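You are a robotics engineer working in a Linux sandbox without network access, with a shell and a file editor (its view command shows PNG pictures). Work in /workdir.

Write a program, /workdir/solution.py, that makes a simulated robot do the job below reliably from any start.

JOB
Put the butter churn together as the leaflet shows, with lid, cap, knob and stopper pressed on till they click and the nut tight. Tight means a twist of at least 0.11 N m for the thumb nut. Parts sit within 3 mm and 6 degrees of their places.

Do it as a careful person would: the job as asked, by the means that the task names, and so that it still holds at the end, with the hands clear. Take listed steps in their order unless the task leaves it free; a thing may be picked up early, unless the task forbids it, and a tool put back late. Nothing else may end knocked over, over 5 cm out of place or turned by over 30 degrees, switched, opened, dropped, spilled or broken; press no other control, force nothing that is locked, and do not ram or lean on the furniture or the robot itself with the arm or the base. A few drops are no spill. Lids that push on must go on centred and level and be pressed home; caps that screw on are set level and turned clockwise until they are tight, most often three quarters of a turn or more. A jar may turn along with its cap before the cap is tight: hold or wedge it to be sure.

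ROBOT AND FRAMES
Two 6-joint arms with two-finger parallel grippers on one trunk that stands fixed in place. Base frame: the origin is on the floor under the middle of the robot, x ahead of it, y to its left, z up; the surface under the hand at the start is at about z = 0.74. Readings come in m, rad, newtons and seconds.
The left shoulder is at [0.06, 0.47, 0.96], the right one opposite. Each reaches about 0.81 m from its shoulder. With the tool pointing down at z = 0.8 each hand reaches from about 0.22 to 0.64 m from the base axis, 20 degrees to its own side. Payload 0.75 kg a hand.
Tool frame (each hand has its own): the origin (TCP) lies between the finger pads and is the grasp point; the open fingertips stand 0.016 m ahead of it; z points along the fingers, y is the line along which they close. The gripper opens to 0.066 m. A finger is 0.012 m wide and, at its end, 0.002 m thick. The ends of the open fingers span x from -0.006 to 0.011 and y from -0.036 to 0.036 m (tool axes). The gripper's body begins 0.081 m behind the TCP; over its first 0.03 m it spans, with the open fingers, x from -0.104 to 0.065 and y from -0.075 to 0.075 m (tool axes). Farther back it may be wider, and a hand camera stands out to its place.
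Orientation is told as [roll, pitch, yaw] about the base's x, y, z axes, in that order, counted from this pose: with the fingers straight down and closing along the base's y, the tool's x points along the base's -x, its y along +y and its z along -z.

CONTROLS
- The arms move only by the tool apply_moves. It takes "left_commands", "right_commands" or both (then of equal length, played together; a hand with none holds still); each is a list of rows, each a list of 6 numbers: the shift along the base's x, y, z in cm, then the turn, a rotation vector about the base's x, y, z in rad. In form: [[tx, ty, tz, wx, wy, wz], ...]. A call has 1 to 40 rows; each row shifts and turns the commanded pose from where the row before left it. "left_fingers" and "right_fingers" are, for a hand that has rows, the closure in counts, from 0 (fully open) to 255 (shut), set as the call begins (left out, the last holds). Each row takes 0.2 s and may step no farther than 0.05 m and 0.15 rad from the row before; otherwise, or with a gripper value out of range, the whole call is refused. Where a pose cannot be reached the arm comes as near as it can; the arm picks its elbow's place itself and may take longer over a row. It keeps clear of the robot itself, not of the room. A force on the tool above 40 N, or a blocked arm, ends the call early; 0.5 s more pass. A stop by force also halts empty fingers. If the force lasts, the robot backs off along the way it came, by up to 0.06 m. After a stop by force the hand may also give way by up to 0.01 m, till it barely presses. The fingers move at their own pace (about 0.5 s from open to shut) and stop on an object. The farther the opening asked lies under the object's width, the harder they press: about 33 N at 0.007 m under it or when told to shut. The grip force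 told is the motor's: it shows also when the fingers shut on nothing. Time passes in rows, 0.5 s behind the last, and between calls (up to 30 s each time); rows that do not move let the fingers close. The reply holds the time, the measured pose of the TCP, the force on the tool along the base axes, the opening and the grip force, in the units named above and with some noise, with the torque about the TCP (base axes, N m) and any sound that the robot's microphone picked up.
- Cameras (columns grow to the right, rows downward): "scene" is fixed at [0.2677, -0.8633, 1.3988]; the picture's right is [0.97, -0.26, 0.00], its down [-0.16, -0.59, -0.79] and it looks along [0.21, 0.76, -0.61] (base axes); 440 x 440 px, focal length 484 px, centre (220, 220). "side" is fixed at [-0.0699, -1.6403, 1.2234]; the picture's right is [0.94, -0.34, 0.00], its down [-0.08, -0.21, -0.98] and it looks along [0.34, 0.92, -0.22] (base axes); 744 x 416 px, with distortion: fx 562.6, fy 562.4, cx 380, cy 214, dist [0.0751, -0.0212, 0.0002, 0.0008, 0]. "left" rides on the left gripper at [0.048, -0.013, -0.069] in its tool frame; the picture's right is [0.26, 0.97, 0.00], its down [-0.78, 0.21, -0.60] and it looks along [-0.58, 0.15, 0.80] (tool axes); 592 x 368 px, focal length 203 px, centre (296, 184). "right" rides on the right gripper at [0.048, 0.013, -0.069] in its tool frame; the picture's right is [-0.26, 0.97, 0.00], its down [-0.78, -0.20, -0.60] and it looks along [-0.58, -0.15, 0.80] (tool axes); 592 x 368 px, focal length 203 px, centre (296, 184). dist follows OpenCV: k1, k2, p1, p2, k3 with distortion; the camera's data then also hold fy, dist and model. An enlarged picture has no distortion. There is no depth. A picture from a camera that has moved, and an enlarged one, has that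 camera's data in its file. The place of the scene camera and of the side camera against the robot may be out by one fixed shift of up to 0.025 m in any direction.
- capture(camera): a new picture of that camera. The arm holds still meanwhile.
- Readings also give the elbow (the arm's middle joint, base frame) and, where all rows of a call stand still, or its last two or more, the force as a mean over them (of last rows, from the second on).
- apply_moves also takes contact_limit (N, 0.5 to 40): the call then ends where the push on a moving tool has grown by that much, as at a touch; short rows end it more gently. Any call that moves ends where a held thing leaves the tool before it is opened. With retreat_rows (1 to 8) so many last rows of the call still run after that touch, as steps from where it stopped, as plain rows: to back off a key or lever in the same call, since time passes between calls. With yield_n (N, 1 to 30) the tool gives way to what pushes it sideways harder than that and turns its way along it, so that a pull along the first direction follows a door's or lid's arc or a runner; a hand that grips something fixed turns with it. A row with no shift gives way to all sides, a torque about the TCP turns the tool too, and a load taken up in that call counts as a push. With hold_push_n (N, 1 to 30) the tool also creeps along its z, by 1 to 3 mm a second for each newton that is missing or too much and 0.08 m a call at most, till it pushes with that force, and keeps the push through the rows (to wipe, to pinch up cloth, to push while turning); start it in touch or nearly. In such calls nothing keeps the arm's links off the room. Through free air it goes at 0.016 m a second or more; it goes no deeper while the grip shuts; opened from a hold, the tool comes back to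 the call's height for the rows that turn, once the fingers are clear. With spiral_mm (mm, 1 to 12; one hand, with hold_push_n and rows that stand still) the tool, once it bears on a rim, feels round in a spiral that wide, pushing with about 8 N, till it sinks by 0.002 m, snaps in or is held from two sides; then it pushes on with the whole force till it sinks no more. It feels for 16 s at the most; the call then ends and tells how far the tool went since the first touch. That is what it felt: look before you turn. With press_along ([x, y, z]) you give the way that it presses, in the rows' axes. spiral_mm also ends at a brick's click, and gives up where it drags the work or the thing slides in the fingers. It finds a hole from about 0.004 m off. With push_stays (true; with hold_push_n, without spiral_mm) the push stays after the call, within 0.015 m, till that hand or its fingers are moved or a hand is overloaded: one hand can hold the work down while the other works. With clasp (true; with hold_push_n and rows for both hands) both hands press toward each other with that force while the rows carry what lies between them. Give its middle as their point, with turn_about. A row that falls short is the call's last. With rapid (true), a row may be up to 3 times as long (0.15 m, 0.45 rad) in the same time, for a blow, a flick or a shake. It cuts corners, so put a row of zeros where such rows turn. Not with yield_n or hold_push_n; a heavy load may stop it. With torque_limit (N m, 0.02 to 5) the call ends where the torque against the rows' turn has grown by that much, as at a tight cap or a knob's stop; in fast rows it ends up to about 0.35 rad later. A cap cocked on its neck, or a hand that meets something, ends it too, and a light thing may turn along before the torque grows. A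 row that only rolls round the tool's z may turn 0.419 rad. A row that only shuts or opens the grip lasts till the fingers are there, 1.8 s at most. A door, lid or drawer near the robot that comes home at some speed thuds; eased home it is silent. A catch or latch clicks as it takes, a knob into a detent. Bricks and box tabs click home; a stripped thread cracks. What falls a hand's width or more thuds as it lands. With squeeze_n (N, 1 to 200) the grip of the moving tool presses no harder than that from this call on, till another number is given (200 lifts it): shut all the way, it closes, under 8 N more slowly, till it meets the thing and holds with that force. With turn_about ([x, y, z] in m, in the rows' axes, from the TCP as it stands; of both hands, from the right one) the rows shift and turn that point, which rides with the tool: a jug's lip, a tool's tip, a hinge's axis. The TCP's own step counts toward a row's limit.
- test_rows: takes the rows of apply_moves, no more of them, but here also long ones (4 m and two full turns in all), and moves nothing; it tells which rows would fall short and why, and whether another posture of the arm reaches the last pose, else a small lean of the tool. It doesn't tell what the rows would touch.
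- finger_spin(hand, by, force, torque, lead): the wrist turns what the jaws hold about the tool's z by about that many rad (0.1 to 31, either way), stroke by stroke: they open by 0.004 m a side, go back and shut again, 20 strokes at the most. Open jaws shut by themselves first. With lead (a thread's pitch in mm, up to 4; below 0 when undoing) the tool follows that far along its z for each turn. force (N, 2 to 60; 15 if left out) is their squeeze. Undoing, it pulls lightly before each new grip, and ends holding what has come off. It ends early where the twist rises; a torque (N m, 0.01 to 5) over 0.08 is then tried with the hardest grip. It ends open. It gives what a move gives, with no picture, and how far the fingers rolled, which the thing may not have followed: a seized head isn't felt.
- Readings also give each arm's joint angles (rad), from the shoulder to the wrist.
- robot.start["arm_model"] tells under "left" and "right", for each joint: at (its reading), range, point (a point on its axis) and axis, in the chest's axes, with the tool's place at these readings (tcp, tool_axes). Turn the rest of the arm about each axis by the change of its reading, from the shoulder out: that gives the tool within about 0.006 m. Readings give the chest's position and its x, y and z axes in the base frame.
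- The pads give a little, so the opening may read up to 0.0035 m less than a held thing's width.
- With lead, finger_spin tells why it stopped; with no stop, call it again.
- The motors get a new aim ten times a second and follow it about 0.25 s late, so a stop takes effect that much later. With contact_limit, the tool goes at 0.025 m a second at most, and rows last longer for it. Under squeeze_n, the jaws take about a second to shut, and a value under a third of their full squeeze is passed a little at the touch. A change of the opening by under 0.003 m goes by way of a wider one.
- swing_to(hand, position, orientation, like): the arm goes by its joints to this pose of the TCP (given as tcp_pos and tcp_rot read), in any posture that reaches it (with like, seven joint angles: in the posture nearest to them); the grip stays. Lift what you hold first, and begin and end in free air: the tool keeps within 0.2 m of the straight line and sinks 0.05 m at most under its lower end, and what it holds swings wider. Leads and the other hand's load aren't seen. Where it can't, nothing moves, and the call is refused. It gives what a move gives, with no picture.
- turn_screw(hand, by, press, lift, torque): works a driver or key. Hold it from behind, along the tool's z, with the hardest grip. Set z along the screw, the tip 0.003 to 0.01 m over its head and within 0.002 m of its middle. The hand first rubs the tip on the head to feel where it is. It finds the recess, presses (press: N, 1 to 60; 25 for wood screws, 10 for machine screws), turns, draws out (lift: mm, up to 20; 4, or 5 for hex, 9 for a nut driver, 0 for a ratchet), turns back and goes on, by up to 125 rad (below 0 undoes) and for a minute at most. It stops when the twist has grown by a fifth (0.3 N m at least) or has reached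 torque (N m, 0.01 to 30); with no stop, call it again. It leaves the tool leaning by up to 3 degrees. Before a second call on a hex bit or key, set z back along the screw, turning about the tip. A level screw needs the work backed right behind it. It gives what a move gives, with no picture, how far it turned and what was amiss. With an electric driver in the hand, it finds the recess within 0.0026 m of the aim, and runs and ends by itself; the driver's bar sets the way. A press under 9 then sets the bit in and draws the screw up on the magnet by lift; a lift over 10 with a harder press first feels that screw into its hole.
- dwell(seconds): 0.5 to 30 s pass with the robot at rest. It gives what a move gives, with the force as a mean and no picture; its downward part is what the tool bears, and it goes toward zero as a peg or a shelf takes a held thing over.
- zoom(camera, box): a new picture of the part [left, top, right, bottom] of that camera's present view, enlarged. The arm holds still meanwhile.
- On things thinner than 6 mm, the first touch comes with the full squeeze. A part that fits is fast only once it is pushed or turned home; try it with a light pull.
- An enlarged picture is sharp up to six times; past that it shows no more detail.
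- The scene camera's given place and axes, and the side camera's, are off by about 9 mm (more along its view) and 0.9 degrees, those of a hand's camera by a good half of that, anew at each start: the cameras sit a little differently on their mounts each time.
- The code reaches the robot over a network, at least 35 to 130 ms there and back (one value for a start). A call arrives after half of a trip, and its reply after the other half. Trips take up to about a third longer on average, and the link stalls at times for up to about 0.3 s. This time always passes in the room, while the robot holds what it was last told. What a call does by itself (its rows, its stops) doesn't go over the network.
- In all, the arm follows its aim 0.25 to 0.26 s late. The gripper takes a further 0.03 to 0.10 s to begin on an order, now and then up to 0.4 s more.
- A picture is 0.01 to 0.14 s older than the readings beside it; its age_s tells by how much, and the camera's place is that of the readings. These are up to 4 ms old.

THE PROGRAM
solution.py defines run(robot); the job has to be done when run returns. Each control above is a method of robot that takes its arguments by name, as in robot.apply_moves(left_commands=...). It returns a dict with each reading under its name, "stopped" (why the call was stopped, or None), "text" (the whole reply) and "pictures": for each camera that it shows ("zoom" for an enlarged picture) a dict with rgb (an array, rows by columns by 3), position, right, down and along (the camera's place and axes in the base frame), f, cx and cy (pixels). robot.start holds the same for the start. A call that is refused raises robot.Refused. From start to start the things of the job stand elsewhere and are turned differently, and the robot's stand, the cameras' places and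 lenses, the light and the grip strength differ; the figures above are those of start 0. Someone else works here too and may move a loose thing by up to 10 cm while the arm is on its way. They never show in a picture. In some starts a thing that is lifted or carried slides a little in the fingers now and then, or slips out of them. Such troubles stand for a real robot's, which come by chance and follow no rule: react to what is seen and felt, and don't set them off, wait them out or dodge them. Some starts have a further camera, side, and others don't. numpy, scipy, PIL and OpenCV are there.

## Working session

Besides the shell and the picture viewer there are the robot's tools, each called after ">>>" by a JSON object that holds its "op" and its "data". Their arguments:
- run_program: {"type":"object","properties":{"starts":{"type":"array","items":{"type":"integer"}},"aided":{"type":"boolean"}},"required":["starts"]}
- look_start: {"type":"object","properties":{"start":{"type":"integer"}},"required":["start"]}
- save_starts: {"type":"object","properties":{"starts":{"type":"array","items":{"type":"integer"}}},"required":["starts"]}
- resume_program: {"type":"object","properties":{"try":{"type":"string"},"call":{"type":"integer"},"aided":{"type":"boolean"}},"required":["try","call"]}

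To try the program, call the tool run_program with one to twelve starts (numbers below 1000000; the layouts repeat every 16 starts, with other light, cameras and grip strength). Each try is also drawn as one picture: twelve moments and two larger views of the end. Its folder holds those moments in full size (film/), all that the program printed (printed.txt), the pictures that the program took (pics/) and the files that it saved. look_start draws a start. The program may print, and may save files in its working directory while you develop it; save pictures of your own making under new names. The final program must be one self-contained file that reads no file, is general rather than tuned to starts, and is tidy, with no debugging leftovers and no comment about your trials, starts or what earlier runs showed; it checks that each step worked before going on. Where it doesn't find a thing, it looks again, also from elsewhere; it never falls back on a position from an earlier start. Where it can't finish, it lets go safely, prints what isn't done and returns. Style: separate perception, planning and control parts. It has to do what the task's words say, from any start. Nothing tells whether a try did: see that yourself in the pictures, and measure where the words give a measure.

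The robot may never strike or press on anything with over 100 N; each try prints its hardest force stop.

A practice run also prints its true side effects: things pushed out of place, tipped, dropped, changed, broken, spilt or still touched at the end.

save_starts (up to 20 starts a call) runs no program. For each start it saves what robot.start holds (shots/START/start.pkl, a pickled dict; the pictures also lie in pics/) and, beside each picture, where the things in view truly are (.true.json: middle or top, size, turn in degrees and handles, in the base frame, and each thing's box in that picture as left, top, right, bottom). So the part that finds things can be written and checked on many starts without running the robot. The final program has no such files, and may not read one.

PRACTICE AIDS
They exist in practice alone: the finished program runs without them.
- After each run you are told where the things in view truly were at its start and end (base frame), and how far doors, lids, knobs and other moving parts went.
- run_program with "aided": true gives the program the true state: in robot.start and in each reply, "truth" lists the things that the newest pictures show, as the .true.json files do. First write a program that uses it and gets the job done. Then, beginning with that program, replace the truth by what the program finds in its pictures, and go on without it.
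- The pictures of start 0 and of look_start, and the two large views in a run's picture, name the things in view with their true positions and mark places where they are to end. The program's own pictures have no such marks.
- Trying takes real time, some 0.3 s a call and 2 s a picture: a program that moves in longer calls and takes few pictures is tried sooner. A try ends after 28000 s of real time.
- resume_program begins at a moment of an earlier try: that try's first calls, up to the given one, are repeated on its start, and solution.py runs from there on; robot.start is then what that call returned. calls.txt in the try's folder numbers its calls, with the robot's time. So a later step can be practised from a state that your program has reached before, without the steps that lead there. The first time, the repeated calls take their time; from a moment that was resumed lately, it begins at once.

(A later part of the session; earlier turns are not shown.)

```bash
cd /workdir; for s in 0 1 3 5 7 10 12 13 15; do echo "--- $s"; grep "SETBACK\|lacks" runs/045_start$s/log.txt | cut -c1-200; done; echo; echo ======4; sed -n '/===== paddle/,$p' runs/045_start4/log.txt | cut -c1-200 | grep -v "  truth" | head -90
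```

```text
--- 0
--- 1
[74 117s] SETBACK stopped in row 7 (right hand): the held thing left the tool; the commanded pose is now the measured one 
--- 3
--- 5
--- 7
[92 136s] SETBACK the jar is not where it was 
[495 866s] SETBACK the right hand has no room there 
[498 871s] SETBACK the right hand has no room there 
[501 877s] SETBACK the right hand has no room there 
[528 914s] SETBACK the right hand has no room there 
[531 920s] SETBACK the right hand has no room there 
[534 925s] SETBACK the right hand has no room there 
--- 10
--- 12
--- 13
[373 533s] SETBACK the nut does not go on 
--- 15

======4
[78 114s] ===== paddle
[82 122s] sight paddle 0.71 0.91 n323 [587.8  26.4 740.9] tilt 4.4 yaw 41.9 v10
[82 122s]   lean right [-0.86 -0.33 -0.02] [0.65 0.83 0.94 0.47 0.36 2.53]
[86 137s] sight paddle 0.69 0.94 n281 [606.5  24.7 742. ] tilt 1.6 yaw 42.1 v11
[86 137s]   lean right [-0.97  1.25 -0.01] [ 0.79  0.89  0.96 -0.48  0.38 -2.54]
[88 140s] sight paddle 0.73 0.97 n267 [601.6  23.1 741.5] tilt 0.3 yaw 42.3 v12
[88 140s]   lean right [-1.14  1.   -0.02] [ 0.79  0.94  0.99 -0.61  0.29 -2.41]
[88 140s]   miss [ 1.6   0.37 -1.76] 0.4
[90 143s] sight paddle 0.71 0.97 n270 [602.   23.3 741.5] tilt 0.0 yaw 42.4 v13
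[90 143s]   lean right [-1.17  1.01 -0.02] [ 0.79  0.95  0.99 -0.61  0.28 -2.4 ]
[90 143s]   miss [ 1.8   0.02 -0.41] 0.8
[92 145s] sight paddle 0.67 0.97 n275 [602.4  23.1 740.9] tilt 0.2 yaw 42.3 v14
[92 145s]   lean right [-1.05  0.89 -0.02] [ 0.78  0.94  1.   -0.6   0.29 -2.42]
[92 145s]   miss [-3.73  0.62 -0.47] 0.4
[94 148s] sight paddle 0.72 0.97 n264 [602.6  23.3 741.6] tilt 0.1 yaw 42.4 v15
[94 148s]   lean right [-1.1   0.97 -0.02] [ 0.79  0.95  0.97 -0.59  0.31 -2.43]
[94 148s]   miss [-1.39 -0.96  0.3 ] 0.3
[96 151s]   gripped 0.0085 32.6 [-97.1   0.9  82.5] tilt 125.3 yaw -16.7 [ 0.79  0.95  0.97 -0.59  0.3  -2.43]
[98 152s]   load 0.57 1.00 [-97.    0.8  82.8] tilt 125.3 yaw -16.4 0.0085 v16
[101 168s] sight jar 0.14 0.75 n400 [250.4   6.4 746. ] tilt 3.6 yaw 15.1 v17
[102 168s] sight jar 0.14 0.92 n343 [252.5  -0.6 753.4] tilt 3.3 yaw 15.1 v18
[102 168s] SETBACK the jar is not where it was 
[107 182s] churn jar 0.72 m0.61 [296.2 -12.1 743. ] tilt 3.2 yaw 0.4 err[14 -4  3] T0
[109 184s] sight jar 0.74 0.77 n711 [296.1 -11.1 734.1] tilt 3.2 yaw 15.1 v19
[109 184s]   lean left [-3.14  0.67  0.  ] [-1.09  0.43  1.1   0.    1.61  0.03]
[112 195s] sight jar 0.10 0.47 n257 [267.8 -19.8 732.5] tilt 2.3 yaw 15.0 v20
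[113 195s] sight jar 0.13 0.50 n287 [264.1 -15.7 735.2] tilt 3.0 yaw 15.1 v21
[113 195s] SETBACK the jar is not where it was 
[118 209s] churn jar 0.71 m0.60 [281.  -16.3 740.1] tilt 0.1 yaw 0.3 err[ 2 -7  0] T0
[120 210s] sight jar 0.73 0.65 n719 [281.  -16.3 735.2] tilt 0.1 yaw 15.1 v22
[120 210s]   lean left [-3.09  0.75  0.  ] [-1.14  0.41  1.13  0.06  1.59  0.01]
[123 222s] sight jar 0.10 0.50 n273 [265.2 -18.4 735.5] tilt 2.6 yaw 15.1 v23
[124 222s] sight jar 0.12 0.50 n268 [264.8 -19.1 736.6] tilt 3.1 yaw 15.1 v24
[124 222s] SETBACK the jar is not where it was 
[129 235s] churn jar 0.72 m0.60 [280.7 -16.  740. ] tilt 0.1 yaw 0.2 err[ 2 -7  0] T0
[131 237s] sight jar 0.73 0.67 n715 [280.7 -16.  735.2] tilt 0.0 yaw 15.1 v25
[131 237s]   lean left [-3.06  0.76  0.  ] [-1.14  0.41  1.13  0.06  1.58  0.01]
[134 248s] sight jar 0.09 0.50 n284 [264.3 -15.2 733.8] tilt 2.7 yaw 15.1 v26
[135 248s] sight jar 0.11 0.75 n270 [269.8 -19.4 736.9] tilt 0.8 yaw 15.1 v27
[135 248s] SETBACK the jar is not where it was 
[140 262s] churn jar 0.72 m0.61 [280.9 -15.7 740. ] tilt 0.0 yaw -0.6 err[ 2 -7  0] T0
[142 264s] sight jar 0.72 0.66 n715 [281.  -15.6 735. ] tilt 0.0 yaw 15.1 v28
[142 264s]   lean left [-3.09  0.75  0.  ] [-1.14  0.41  1.13  0.05  1.58  0.01]
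[145 275s] sight jar 0.12 0.92 n311 [260.6 -14.1 727.4] tilt 2.4 yaw 15.1 v29
[146 275s] sight jar 0.13 1.00 n303 [261.2 -16.3 736.6] tilt 5.3 yaw 15.1 v30
[146 275s] SETBACK the jar is not where it was 
[151 289s] churn jar 0.71 m0.60 [280.7 -15.8 740. ] tilt 0.0 yaw 0.2 err[ 2 -7  0] T0
[153 290s] sight jar 0.73 0.67 n719 [280.7 -15.9 735. ] tilt 0.0 yaw 15.1 v31
[153 290s]   lean left [-3.06  0.76  0.  ] [-1.14  0.41  1.13  0.05  1.59  0.01]
[156 302s] sight jar 0.11 1.00 n289 [256.1 -13.7 726.3] tilt 6.4 yaw 15.2 v32
[157 302s] sight jar 0.14 0.50 n281 [258.3 -16.  730.9] tilt 4.7 yaw 15.1 v33
[157 302s] SETBACK the jar is not where it was 
[162 316s] churn jar 0.71 m0.61 [280.9 -15.8 740. ] tilt 0.0 yaw -0.5 err[ 2 -7  0] T0
[164 317s] sight jar 0.73 0.66 n720 [280.8 -15.7 735.3] tilt 0.0 yaw 15.1 v34
[164 317s]   lean left [-3.07  0.75  0.  ] [-1.14  0.41  1.13  0.05  1.58  0.01]
[167 328s] sight jar 0.12 0.67 n273 [275.5 -21.  740.5] tilt 2.3 yaw 15.1 v35
[168 328s] sight jar 0.13 0.95 n396 [250.  -13.9 741.4] tilt 8.6 yaw 15.3 v36
[168 328s] SETBACK the jar is not where it was 
[173 336s]   load 0.40 0.56 [-91.5  -1.2 104.8] tilt 135.2 yaw -15.3 0.0085 v38
[175 341s]   lower 5.0 [ 1.68  1.4  20.03] [0.7 1.  4.8]
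[176 343s]   lower 5.0 [ 1.77  0.61 15.53] [0.9 1.4 4.1]
[177 344s]   lower 5.0 [ 2.5   0.31 10.71] [2.2 1.1 4.2]
[178 346s]   lower 5.0 [ 1.14 -0.2   8.95] [ 6.3  0.4 12.9]
[179 348s]   lower 5.0 [ 0.94 -0.2   8.85] [ 2.4 -0.2 15.2]
[183 356s] END ['jar'] cpu 27
```

```bash
cd /workdir; sed -n '/===== paddle/,$p' runs/045_start14/log.txt | cut -c1-200 | grep -v "  truth [^p]" | head -70
```

```text
[78 142s] ===== paddle
[82 146s] sight paddle 0.73 1.00 n325 [435.7 137.1 736.7] tilt 0.7 yaw 114.6 v8
[82 146s]   lean left [-0.09 -0.82 -0.  ] [-0.73  0.57  1.04  0.01  1.56 -0.01]
[85 149s] sight paddle 0.71 0.97 n320 [437.9 139.  736.9] tilt 0.1 yaw 114.6 v9
[85 149s]   lean left [-0.07 -0.88 -0.01] [-0.73  0.59  1.2   0.    1.37 -0.  ]
[87 153s] sight paddle 0.67 0.98 n314 [438.  139.7 737.5] tilt 0.0 yaw 114.6 v10
[87 153s]   lean left [-0.07 -0.9  -0.01] [-0.72  0.62  1.26  0.    1.27 -0.  ]
[87 153s]   miss [-0.24 -0.84 -3.42] 0.1
[89 155s] sight paddle 0.69 0.98 n314 [438.  139.6 737.1] tilt 0.1 yaw 114.6 v11
[89 155s]   lean left [-0.06 -0.95 -0.01] [-0.72  0.62  1.26 -0.    1.27  0.  ]
[89 155s]   miss [-0.16 -0.12 -2.4 ] 0.1
[91 157s] sight paddle 0.67 0.98 n313 [438.  139.5 737.4] tilt 0.0 yaw 114.6 v12
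[91 157s]   lean left [-0.07 -0.95 -0.01] [-0.72  0.62  1.27 -0.    1.26  0.  ]
[91 157s]   miss [ 0.48 -0.33  0.77] 0.1
[93 161s]   gripped 0.0085 32.8 [  2.7   0.6 136.2] tilt 179.9 yaw 24.2 [-0.72  0.63  1.27  0.    1.27  0.  ]
[96 162s]   load 0.25 0.46 [-25.3   6.7 146. ] tilt 164.3 yaw 19.6 0.0052 v14
[96 162s] SETBACK the paddle cannot be made out in the hand 
[96 162s]    truth paddle [0.436, 0.139, 0.82] 140.0 tilt 1 [0.746, 0.895]
[101 175s] sight jar 0.64 0.73 n516 [276.6  -2.5 733.2] tilt 0.3 yaw -30.9 v15
[101 175s]   lean left [-0.28 -0.72 -0.  ] [-1.14  0.63  0.76 -0.    1.76  0.01]
[102 175s] sight jar 0.64 0.74 n514 [275.2  -1.8 733.3] tilt 0.0 yaw -30.9 v16
[102 175s]   lean left [-0.28 -0.72 -0.  ] [-1.14  0.63  0.76 -0.    1.76  0.01]
[104 175s]   load 0.28 0.47 [-25.8   6.4 140.1] tilt 163.1 yaw 20.8 0.0052 v18
[104 175s] SETBACK the paddle cannot be made out in the hand 
[104 175s]    truth paddle [0.27, -0.001, 0.946] 115.0 tilt 1 [0.87, 1.021]
[108 181s] sight jar 0.67 0.79 n521 [275.1  -1.8 733.8] tilt 0.1 yaw -30.9 v19
[108 181s]   lean left [-0.29 -0.77 -0.  ] [-1.15  0.64  0.74  0.01  1.77  0.01]
[109 181s] sight jar 0.69 0.80 n519 [275.2  -2.1 733.6] tilt 0.0 yaw -30.9 v20
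[109 181s]   lean left [-0.29 -0.76 -0.  ] [-1.14  0.64  0.74  0.01  1.77  0.01]
[111 181s]   load 0.26 0.22 [-24.8   3.6 115.5] tilt 162.1 yaw 24.6 0.0052 v22
[111 181s] SETBACK the paddle cannot be made out in the hand 
[111 181s]    truth paddle [0.273, -0.003, 0.944] 115.0 tilt 1 [0.869, 1.019]
[115 187s] sight jar 0.67 0.79 n521 [275.3  -1.7 733.5] tilt 0.0 yaw -30.9 v23
[115 187s]   lean left [-0.29 -0.77 -0.  ] [-1.14  0.64  0.74  0.01  1.77  0.01]
[116 187s] sight jar 0.69 0.80 n520 [275.2  -1.8 733.4] tilt 0.0 yaw -30.9 v24
[116 187s]   lean left [-0.27 -0.75 -0.  ] [-1.14  0.64  0.74  0.01  1.77  0.01]
[118 187s]   load 0.22 0.41 [ -8.1   5.2 135.7] tilt 175.2 yaw 22.9 0.0052 v26
[118 187s] SETBACK the paddle cannot be made out in the hand 
[118 187s]    truth paddle [0.273, -0.003, 0.945] 115.0 tilt 1 [0.87, 1.02]
[122 193s] sight jar 0.66 0.71 n522 [275.1  -2.1 733.4] tilt 0.0 yaw -30.9 v27
[122 193s]   lean left [-0.24 -0.74 -0.  ] [-1.14  0.64  0.76 -0.    1.76  0.01]
[123 193s] sight jar 0.67 0.75 n522 [275.3  -1.9 733.4] tilt 0.0 yaw -30.9 v28
[123 193s]   lean left [-0.26 -0.75 -0.  ] [-1.14  0.64  0.76 -0.    1.76  0.01]
[125 193s]   load 0.24 0.39 [ -4.6   5.8 144. ] tilt 176.4 yaw 22.1 0.0052 v30
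[125 193s] SETBACK the paddle cannot be made out in the hand 
[125 193s]    truth paddle [0.272, -0.003, 0.943] 115.0 tilt 1 [0.868, 1.018]
[129 198s] sight jar 0.65 0.71 n522 [275.3  -2.  733.4] tilt 0.0 yaw -30.9 v31
[129 198s]   lean left [-0.27 -0.75 -0.  ] [-1.14  0.64  0.75 -0.    1.76  0.01]
[130 198s] sight jar 0.67 0.74 n520 [275.4  -1.9 733.5] tilt 0.0 yaw -30.9 v32
[130 198s]   lean left [-0.27 -0.74 -0.  ] [-1.14  0.64  0.75 -0.    1.76  0.01]
[132 198s]   load 0.29 0.47 [-25.4   6.8 144.4] tilt 164.1 yaw 20.0 0.0052 v34
[132 198s] SETBACK the paddle cannot be made out in the hand 
[132 198s]    truth paddle [0.272, -0.003, 0.943] 115.0 tilt 1 [0.868, 1.019]
[136 204s] sight jar 0.66 0.68 n522 [275.3  -1.8 733.5] tilt 0.0 yaw -30.9 v35
[136 204s]   lean left [-0.27 -0.74 -0.  ] [-1.14  0.64  0.75 -0.    1.76  0.01]
[137 204s] sight jar 0.67 0.67 n519 [275.3  -1.9 733.4] tilt 0.0 yaw -30.9 v36
[137 204s]   lean left [-0.26 -0.74 -0.  ] [-1.14  0.64  0.75 -0.    1.76  0.01]
[139 204s]   load 0.28 0.47 [-24.3   6.6 139.8] tilt 163.5 yaw 19.3 0.0052 v38
[139 204s] SETBACK the paddle cannot be made out in the hand 
[139 204s]    truth paddle [0.272, -0.003, 0.944] 115.0 tilt 1 [0.868, 1.019]
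[144 215s]   load 0.26 0.46 [-27.8   8.5 147. ] tilt 163.5 yaw 21.6 0.0052 v40
[150 223s]   load 0.20 0.33 [-23.1   5.1 130.3] tilt 164.6 yaw 24.8 0.0039 v42
[156 231s]   load 0.21 0.32 [-23.6   5.9 131.5] tilt 164.3 yaw 25.2 0.0036 v44
[159 236s] END ['jar'] cpu 25
```

```bash
cd /workdir; sed -n '/===== nut/,$p' runs/045_start6/log.txt | cut -c1-200 | grep -v "  truth [^n]" | head -150
```

```text
[355 522s] ===== nut
[358 529s] sight nut 0.73 0.99 n186 [ 541.6 -162.5  747.5] tilt 0.4 yaw 0.1 v116
[358 529s]   lean right [0.78 0.79 0.  ] [ 0.57  0.93  0.82 -0.03  1.37 -0.  ]
[362 531s] sight nut 0.71 0.69 n188 [ 540.8 -162.5  747.6] tilt 0.8 yaw 0.1 v117
[362 531s]   lean right [0.39 0.64 0.  ] [ 0.57  0.99  0.88 -0.01  1.26  0.01]
[364 534s] sight nut 0.71 0.67 n188 [ 541.2 -163.   747.5] tilt 0.5 yaw 0.1 v118
[364 534s]   lean right [0.62 0.75 0.  ] [ 0.57  1.03  0.87  0.    1.24 -0.  ]
[364 534s]   miss [-0.23 -0.1  -0.36] 1.1
[366 537s]   gripped 0.0248 31.3 [ 1.1  0.  20.3] tilt 178.9 yaw -147.4 [ 0.57  1.03  0.87  0.    1.24 -0.  ]
[368 539s]   load 0.69 0.62 [-0.2 -0.1 16.7] tilt 178.5 yaw -147.5 0.0248 v119
[369 543s]   > apply_moves stopped in row 9 (right hand): the held thing left the tool; the commanded pose is now the measured one HEARD None
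[369 543s] SETBACK stopped in row 9 (right hand): the held thing left the tool; the commanded pose is now the measured one 
[369 543s]    truth nut [0.463, -0.081, 0.753] 43.0 tilt 90 [0.735, 0.771]
[375 553s] scout nut 0.30 0.89 m0.28 n190 [464.7 -75.5 752. ] tilt 40.0 yaw 5.9 err[3 2 4] T90 cpu 49
[380 555s] closer nut 0.21 0.93 m0.20 n187 [467.7 -78.  748.2] tilt 19.4 yaw 3.7 err[4 1 1] T90 v121
[384 569s] scout nut 0.47 0.90 m0.44 n185 [468.3 -90.2 750. ] tilt 28.8 yaw 4.4 err[ 3 -8  2] T90 cpu 50
[389 574s] closer nut 0.18 0.91 m0.18 n185 [467.5 -92.4 753.1] tilt 46.3 yaw 10.0 err[ 1 -9  4] T90 v123
[389 574s] scout nut 0.40 1.00 m0.40 n164 [333.9 -19.7 752.6] tilt 43.3 yaw -9.2 err[-133   60    4] T90 cpu 51
[394 578s] closer nut 0.24 0.83 m0.22 n125 [312.6 -32.8 752.8] tilt 44.8 yaw -7.7 err[-154   46    4] T90 v125
[402 590s] scout nut 0.35 0.96 m0.34 n166 [469.3 -88.4 748.5] tilt 20.9 yaw -1.9 err[ 4 -8  1] T90 cpu 53
[407 594s] closer nut 0.17 0.94 m0.16 n186 [462.9 -82.4 747.9] tilt 18.1 yaw -1.8 err[-2 -2  1] T90 v127
[407 594s] scout nut 0.33 1.00 m0.33 n191 [ 697.4 -126.6  746.8] tilt 12.9 yaw -0.9 err[233 -46   0] T90 cpu 54
[411 598s] closer nut 0.15 1.00 m0.15 n192 [ 689.9 -129.2  745.9] tilt 8.6 yaw 0.1 err[227 -49  -1] T90 v129
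[411 598s] scout nut 0.33 0.79 m0.29 n188 [ 744.5 -172.7  748.2] tilt 19.6 yaw 2.2 err[283 -93   1] T90 cpu 54
[416 601s] closer nut 0.24 0.74 m0.21 n186 [ 736.4 -175.9  747.3] tilt 15.3 yaw 1.9 err[275 -95   0] T90 v131
[425 623s] scout nut 0.23 1.00 m0.23 n192 [451.5 129.1 747.3] tilt 15.3 yaw 1.6 err[-11 212   0] T90 cpu 56
[428 626s] closer nut 0.12 1.00 m0.12 n190 [447.2 136.7 746.9] tilt 13.2 yaw 0.1 err[-15 219   0] T90 v133
[428 626s] scout nut 0.27 0.79 m0.24 n191 [755.7 -47.6 751.6] tilt 37.3 yaw 2.7 err[289  32   3] T90 cpu 56
[433 639s] closer nut 0.16 0.78 m0.14 n189 [739.6 -51.8 754.7] tilt 56.3 yaw -3.8 err[273  26   5] T90 v135
[433 639s] scout nut 0.22 1.00 m0.22 n155 [268.9 157.1 750.4] tilt 30.7 yaw -1.6 err[-194  235    3] T90 cpu 58
[437 651s] closer nut 0.02 1.00 m0.02 n186 [267.3 152.2 750. ] tilt 28.6 yaw -2.0 err[-196  230    2] T90 v137
[448 678s] scout nut 0.32 0.79 m0.29 n188 [ 738.8 -171.7  748.3] tilt 20.2 yaw 1.8 err[278 -91   1] T90 cpu 59
[453 685s] closer nut 0.23 0.75 m0.20 n186 [ 729.3 -178.7  746.7] tilt 12.6 yaw 0.9 err[268 -98   0] T90 v139
[453 685s] scout nut 0.28 1.00 m0.28 n123 [748.3 107.6 745.8] tilt 8.2 yaw 0.1 err[285 189  -1] T90 cpu 60
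[459 698s] closer nut 0.36 0.93 m0.34 n187 [727.9 140.7 747. ] tilt 14.1 yaw 1.1 err[266 222   0] T90 v141
[459 698s] scout nut 0.26 1.00 m0.26 n190 [713.3 201.  751. ] tilt 34.1 yaw -0.2 err[254 282   3] T90 cpu 61
[464 700s] closer nut 0.32 1.00 m0.32 n192 [713.  222.5 751.7] tilt 38.0 yaw -0.5 err[254 304   3] T90 v143
[475 732s] scout nut 0.31 1.00 m0.31 n127 [930.9 169.6 751.6] tilt 37.2 yaw -0.4 err[464 251   3] T90 cpu 62
[480 745s] closer nut 0.17 1.00 m0.17 n148 [907.7 177.5 754.9] tilt 58.3 yaw 5.0 err[440 260   5] T90 v145
[480 745s] scout nut 0.31 1.00 m0.31 n127 [930.9 169.6 751.6] tilt 37.2 yaw -0.4 err[464 251   3] T90 cpu 63
[485 747s] closer nut 0.19 1.00 m0.19 n187 [899.  181.4 755.5] tilt 62.3 yaw 5.7 err[431 264   5] T90 v147
[485 747s] scout nut 0.31 1.00 m0.31 n127 [930.9 169.6 751.6] tilt 37.2 yaw -0.4 err[464 251   3] T90 cpu 64
[490 750s] closer nut 0.15 1.00 m0.15 n165 [916.5 176.  754.3] tilt 53.6 yaw 2.9 err[449 259   5] T90 v149
[498 771s] scout nut 0.29 0.80 m0.26 n190 [415.7 432.8 747.1] tilt 14.3 yaw -1.0 err[-47 515   0] T90 cpu 66
[503 778s] closer nut 0.24 0.78 m0.21 n185 [421.7 431.9 746.2] tilt 10.2 yaw 1.3 err[-42 514  -1] T90 v151
[503 778s] scout nut 0.25 1.00 m0.25 n192 [398.4 399.1 744.9] tilt 4.2 yaw -0.0 err[-65 480  -2] T90 cpu 66
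[508 780s] closer nut 0.24 0.77 m0.21 n187 [421.1 435.8 747.3] tilt 15.3 yaw -0.7 err[-43 516   0] T90 v153
[508 780s] scout nut 0.28 0.61 m0.22 n192 [679.8 442.4 745.5] tilt 6.9 yaw -0.7 err[217 524  -2] T90 cpu 67
[512 785s] closer nut 0.24 0.63 m0.20 n192 [684.3 437.6 745.9] tilt 8.9 yaw -0.0 err[222 519  -1] T90 v155
[554 879s] scout nut 0.55 0.95 m0.54 n190 [465.8 -76.3 752.6] tilt 43.6 yaw 6.5 err[7 3 4] T90 cpu 71
[560 889s] closer nut 0.18 0.97 m0.17 n189 [459.5 -77.8 753.3] tilt 47.7 yaw 7.6 err[1 1 4] T90 v157
[560 889s] scout nut 0.39 1.00 m0.39 n188 [754.8 108.1 748.9] tilt 23.3 yaw -0.3 err[294 191   1] T90 cpu 72
[566 900s] closer nut 0.31 1.00 m0.31 n192 [751.3 121.1 751.8] tilt 38.6 yaw -1.2 err[289 206   3] T90 v159
[566 900s] scout nut 0.33 0.81 m0.29 n190 [ 740.9 -184.9  749. ] tilt 23.4 yaw -0.5 err[ 280 -102    1] T90 cpu 73
[572 911s] closer nut 0.23 0.74 m0.20 n185 [ 726.8 -180.   746.5] tilt 11.6 yaw 1.2 err[ 265 -100   -1] T90 v161
[615 1004s] scout nut 0.45 0.90 m0.43 n192 [468.4 -96.8 749.7] tilt 27.1 yaw -5.5 err[  3 -17   2] T90 cpu 76
[621 1016s] closer nut 0.18 0.91 m0.17 n191 [464.3 -74.7 751.3] tilt 35.8 yaw 7.6 err[2 3 3] T90 v163
[621 1016s] scout nut 0.31 1.00 m0.31 n191 [737.6 227.8 746.2] tilt 10.3 yaw -0.6 err[274 309  -1] T90 cpu 77
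[627 1028s] closer nut 0.30 1.00 m0.30 n190 [702.8 225.7 751.5] tilt 36.8 yaw -0.2 err[243 308   3] T90 v165
[627 1028s] scout nut 0.31 1.00 m0.31 n193 [363.5 644.7 751.8] tilt 38.6 yaw -2.9 err[-99 729   3] T90 cpu 79
[630 1035s] closer nut 0.11 0.91 m0.11 n185 [372.3 652.6 750.4] tilt 30.9 yaw -1.0 err[-91 737   3] T90 v167
[635 1041s] sight nut 0.24 0.89 n187 [757.1 124.4 714.5] tilt 6.9 yaw 1.5 v169
[635 1041s] SETBACK the nut is not where it was 
[635 1041s]    truth nut [0.463, -0.081, 0.753] 43.0 tilt 90 [0.735, 0.771]
[639 1046s] scout nut 0.40 1.00 m0.40 n192 [761.   49.9 747.1] tilt 14.4 yaw -0.2 err[297 132   0] T90 cpu 80
[644 1049s] closer nut 0.35 1.00 m0.35 n192 [758.1  51.1 748.1] tilt 19.1 yaw -0.6 err[295 134   1] T90 v171
[648 1062s] scout nut 0.42 1.00 m0.42 n193 [735.9  65.5 751.2] tilt 35.4 yaw -9.6 err[275 149   3] T90 cpu 81
[653 1068s] closer nut 0.33 1.00 m0.33 n192 [761.5  50.4 749. ] tilt 23.7 yaw 2.4 err[298 134   2] T90 v173
[653 1068s] scout nut 0.55 0.85 m0.51 n182 [868.  -18.  752.3] tilt 41.4 yaw 7.2 err[409  62   4] T90 cpu 82
[658 1070s] closer nut 0.59 1.00 m0.59 n182 [847.2  -9.1 752.7] tilt 43.9 yaw 15.4 err[388  73   4] T90 v175
[662 1082s] sight nut 0.68 0.65 n149 [859.3  -7.7 747.3] tilt 42.9 yaw 15.0 v176
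[663 1082s] SETBACK the right hand cannot take the nut 
[663 1082s]    truth nut [0.463, -0.081, 0.753] 43.0 tilt 90 [0.735, 0.771]
[670 1086s] sight nut 0.65 0.63 n124 [858.4  -6.8 746.8] tilt 43.5 yaw 15.2 v178
[671 1086s] SETBACK the right hand cannot take the nut 
[671 1086s]    truth nut [0.463, -0.081, 0.753] 43.0 tilt 90 [0.735, 0.771]
[678 1091s] sight nut 0.64 0.59 n150 [869.4  -0.5 737. ] tilt 46.4 yaw 15.9 v180
[679 1091s] SETBACK the right hand cannot take the nut 
[679 1091s]    truth nut [0.463, -0.081, 0.753] 43.0 tilt 90 [0.735, 0.771]
[686 1096s] sight nut 0.59 0.73 n150 [873.4  -3.4 734.9] tilt 45.4 yaw 15.7 v182
[687 1096s] SETBACK the right hand cannot take the nut 
[687 1096s]    truth nut [0.463, -0.081, 0.753] 43.0 tilt 90 [0.735, 0.771]
[694 1101s] sight nut 0.64 0.62 n150 [869.6   1.3 737.5] tilt 46.1 yaw 15.9 v184
[695 1101s] SETBACK the right hand cannot take the nut 
[695 1101s]    truth nut [0.463, -0.081, 0.753] 43.0 tilt 90 [0.735, 0.771]
[698 1110s] END ['jar', 'paddle', 'lid', 'gear', 'cap', 'wheel'] cpu 85
```

```bash
cd /workdir; python3 tools.py tmp/a.png 3 0.8 runs/045_start4/v01{6,7,8}.jpg runs/045_start4/v02{0,1,3}.jpg;  python3 tools.py tmp/b.png 3 0.8 runs/045_start14/v01{1,2,3,4,7,8}.jpg; ls runs/045_start14 runs/045_start14/pics | head -80
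```

```text
runs/045_start14:
calls.txt
ck_jar.pkl
ck_survey.pkl
film
film.png
log.txt
pics
printed.txt
s022.jpg
s022.pkl
s024.jpg
s024.pkl
s026.jpg
s026.pkl
s028.jpg
s028.pkl
s030.jpg
s030.pkl
s032.jpg
s032.pkl
s034.jpg
s034.pkl
s036.jpg
s036.pkl
s038.jpg
s038.pkl
s041.jpg
s041.pkl
s043.jpg
s043.pkl
s045.jpg
s045.pkl
s047.jpg
s047.pkl
s049.jpg
s049.pkl
s051.jpg
s051.pkl
solution.py
v001.jpg
v002.jpg
v003.jpg
v004.jpg
v005.jpg
v006.jpg
v007.jpg
v008.jpg
v009.jpg
v010.jpg
v011.jpg
v012.jpg
v013.jpg
v014.jpg
v015.jpg
v016.jpg
v017.jpg
v018.jpg
v019.jpg
v020.jpg
v021.jpg
v022.jpg
v023.jpg
v024.jpg
v025.jpg
v026.jpg
v027.jpg
v028.jpg
v029.jpg
v030.jpg
v031.jpg
v032.jpg
v033.jpg
v034.jpg
v035.jpg
v036.jpg
v037.jpg
v038.jpg
v039.jpg
v040.jpg
```

View /workdir/tmp/a.png

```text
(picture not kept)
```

View /workdir/tmp/b.png

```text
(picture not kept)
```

```bash
cd /workdir; sed -n '/===== knob/,/===== stopper/p' runs/045_start7/log.txt | cut -c1-170 | grep -v "  truth [^kw]\|lean\|miss" | head -60
```

```text
[482 847s] ===== knob
[485 856s] sight knob 0.93 0.69 n162 [438.2 -97.8 747.7] tilt 0.5 yaw -0.1 v150
[489 858s] sight knob 0.86 0.70 n162 [437.5 -97.7 747.9] tilt 0.2 yaw -0.1 v151
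[491 861s] sight knob 0.89 0.63 n163 [437.  -97.7 748. ] tilt 0.1 yaw -0.1 v152
[493 864s]   gripped 0.0176 33.1 [ 3.4  0.5 31.1] tilt 179.5 yaw -134.6 [ 0.78  0.86  1.17 -0.    1.13 -0.01]
[495 866s]   load 0.84 0.59 [ 3.1 -0.2 30.3] tilt 179.6 yaw -134.6 0.0176 v153
[495 866s] SETBACK the right hand has no room there 
[495 866s]    truth wheel [0.238, 0.017, 0.901] 70.0 tilt 0 [0.878, 0.924]
[495 866s]    truth knob [0.434, -0.096, 0.786] -73.0 tilt 0 [0.77, 0.802]
[498 871s] SETBACK the right hand has no room there 
[498 871s]    truth wheel [0.238, 0.017, 0.901] 70.0 tilt 0 [0.878, 0.924]
[498 871s]    truth knob [0.435, -0.095, 0.835] -73.0 tilt 1 [0.818, 0.851]
[501 877s] SETBACK the right hand has no room there 
[501 877s]    truth wheel [0.238, 0.017, 0.901] 70.0 tilt 0 [0.878, 0.924]
[501 877s]    truth knob [0.435, -0.094, 0.881] -72.0 tilt 1 [0.865, 0.898]
[506 886s]   load 0.86 0.80 [ 3.1 -0.2 30.4] tilt 179.7 yaw -134.6 0.0176 v154
[508 890s]   lower 5.0 [-1.84 -1.82 20.13] [-6.7 -4.4  4.7]
[509 892s]   lower 5.0 [-0.73 -1.32 16.22] [-5.2 -3.3  7.4]
[510 893s]   lower 5.0 [-0.29 -1.07 15.91] [-7.3 -7.9 17.5]
[516 901s] sight knob 0.97 0.72 n162 [ 300.6 -250.6  739.4] tilt 0.2 yaw 0.4 v155
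[520 904s] sight knob 0.88 0.74 n162 [ 300.2 -250.8  739.8] tilt 0.1 yaw 0.4 v156
[522 907s] sight knob 0.93 0.83 n162 [ 300.2 -250.7  740. ] tilt 0.1 yaw 0.4 v157
[524 909s] sight knob 0.92 0.81 n163 [ 300.1 -250.6  740. ] tilt 0.1 yaw 0.4 v158
[526 912s]   gripped 0.0175 32.9 [ 3.5 -0.2 31.9] tilt 179.8 yaw -138.4 [0.74 0.37 2.18 0.   0.62 0.  ]
[528 914s]   load 0.89 0.75 [ 3.  -0.2 31.5] tilt 179.9 yaw -138.4 0.0175 v159
[528 914s] SETBACK the right hand has no room there 
[528 914s]    truth wheel [0.238, 0.017, 0.901] 70.0 tilt 0 [0.878, 0.924]
[528 914s]    truth knob [0.297, -0.248, 0.781] -73.0 tilt 0 [0.765, 0.797]
[531 920s] SETBACK the right hand has no room there 
[531 920s]    truth wheel [0.238, 0.017, 0.901] 70.0 tilt 0 [0.878, 0.924]
[531 920s]    truth knob [0.296, -0.25, 0.831] -73.0 tilt 1 [0.815, 0.848]
[534 925s] SETBACK the right hand has no room there 
[534 925s]    truth wheel [0.238, 0.017, 0.901] 70.0 tilt 0 [0.878, 0.924]
[534 925s]    truth knob [0.295, -0.25, 0.883] -72.0 tilt 1 [0.866, 0.899]
[539 933s]   load 0.87 0.75 [ 3.  -0.2 31.5] tilt 179.9 yaw -138.3 0.0175 v160
[541 938s]   lower 5.0 [-1.14 -0.95 18.73] [-4.7 -4.1  4.5]
[542 940s]   lower 5.0 [ 0.1  -0.07 16.01] [-5.3 -5.  14.1]
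[543 941s]   lower 5.0 [ 1.14  0.56 14.9 ] [-4.3 -5.5 17.7]
[549 948s] sight knob 0.97 0.71 n162 [ 301.3 -249.7  739.1] tilt 0.1 yaw 0.0 v161
[553 951s] sight knob 0.88 0.80 n162 [ 300.9 -249.5  739.8] tilt 0.0 yaw 0.0 v162
[555 954s] sight knob 0.93 0.83 n162 [ 300.9 -249.5  740.3] tilt 0.0 yaw 0.0 v163
[557 956s] sight knob 0.93 0.80 n163 [ 301.  -249.4  740.2] tilt 0.0 yaw 0.0 v164
[559 959s]   gripped 0.0175 33.0 [ 3.5 -0.5 31.6] tilt 179.9 yaw -137.6 [ 0.74  0.37  2.17 -0.    0.63  0.01]
[561 961s]   load 0.89 0.76 [ 3.1 -0.1 30.8] tilt 179.8 yaw -137.6 0.0175 v165
[564 974s] sight lid 0.76 0.65 n434 [273.8   1.2 862.8] tilt 0.8 yaw -174.2 v166
[565 974s] sight lid 0.73 0.73 n438 [273.    2.5 862. ] tilt 0.0 yaw -174.2 v167
[566 974s]   INSPECT wheel 0.66 0.84 n582 [ 0.6  0.7 -0.9] tilt 0.5 yaw -117.3 v168
[566 974s]    truth wheel [0.238, 0.017, 0.901] 70.0 tilt 0 [0.878, 0.924]
[567 974s]   load 0.87 0.74 [ 3.1 -0.1 30.8] tilt 179.8 yaw -137.6 0.0175 v169
[569 980s] track wheel 0.67 0.61 n191 [234.4  -1.3 877.6] tilt 0.5 yaw 68.8 v170
[571 982s] track wheel 0.65 0.64 n201 [234.6  -1.4 877.7] tilt 0.8 yaw 69.6 v171
[573 984s] track wheel 0.65 0.66 n210 [234.6  -1.3 877.4] tilt 0.9 yaw 69.6 v172
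[575 987s] track wheel 0.66 0.64 n214 [234.8  -1.1 877.3] tilt 0.8 yaw 69.6 v173
[577 989s] track wheel 0.66 0.56 n204 [234.6  -1.3 877.4] tilt 0.9 yaw 69.6 v174
[578 989s]   load 0.83 0.82 [ 3.1 -0.1 30.8] tilt 179.8 yaw -137.6 0.0175 v175
[579 992s]   lower 8.0 [ 1.49  0.21 11.77] [ 9.1 27.6  3.5]
[580 994s]   lower 8.0 [ 1.17 -0.15  2.76] [3.2 6.7 5.6]
[581 996s]   > apply_moves None HEARD snap
[581 996s]   lower 4.8 [ 1.33  0.37 -0.63] [ 0.6 -3.4  4.3]
[582 996s]   load 0.83 0.84 [ 2.8 -0.1 30.7] tilt 179.0 yaw -137.6 0.0174 v176
```

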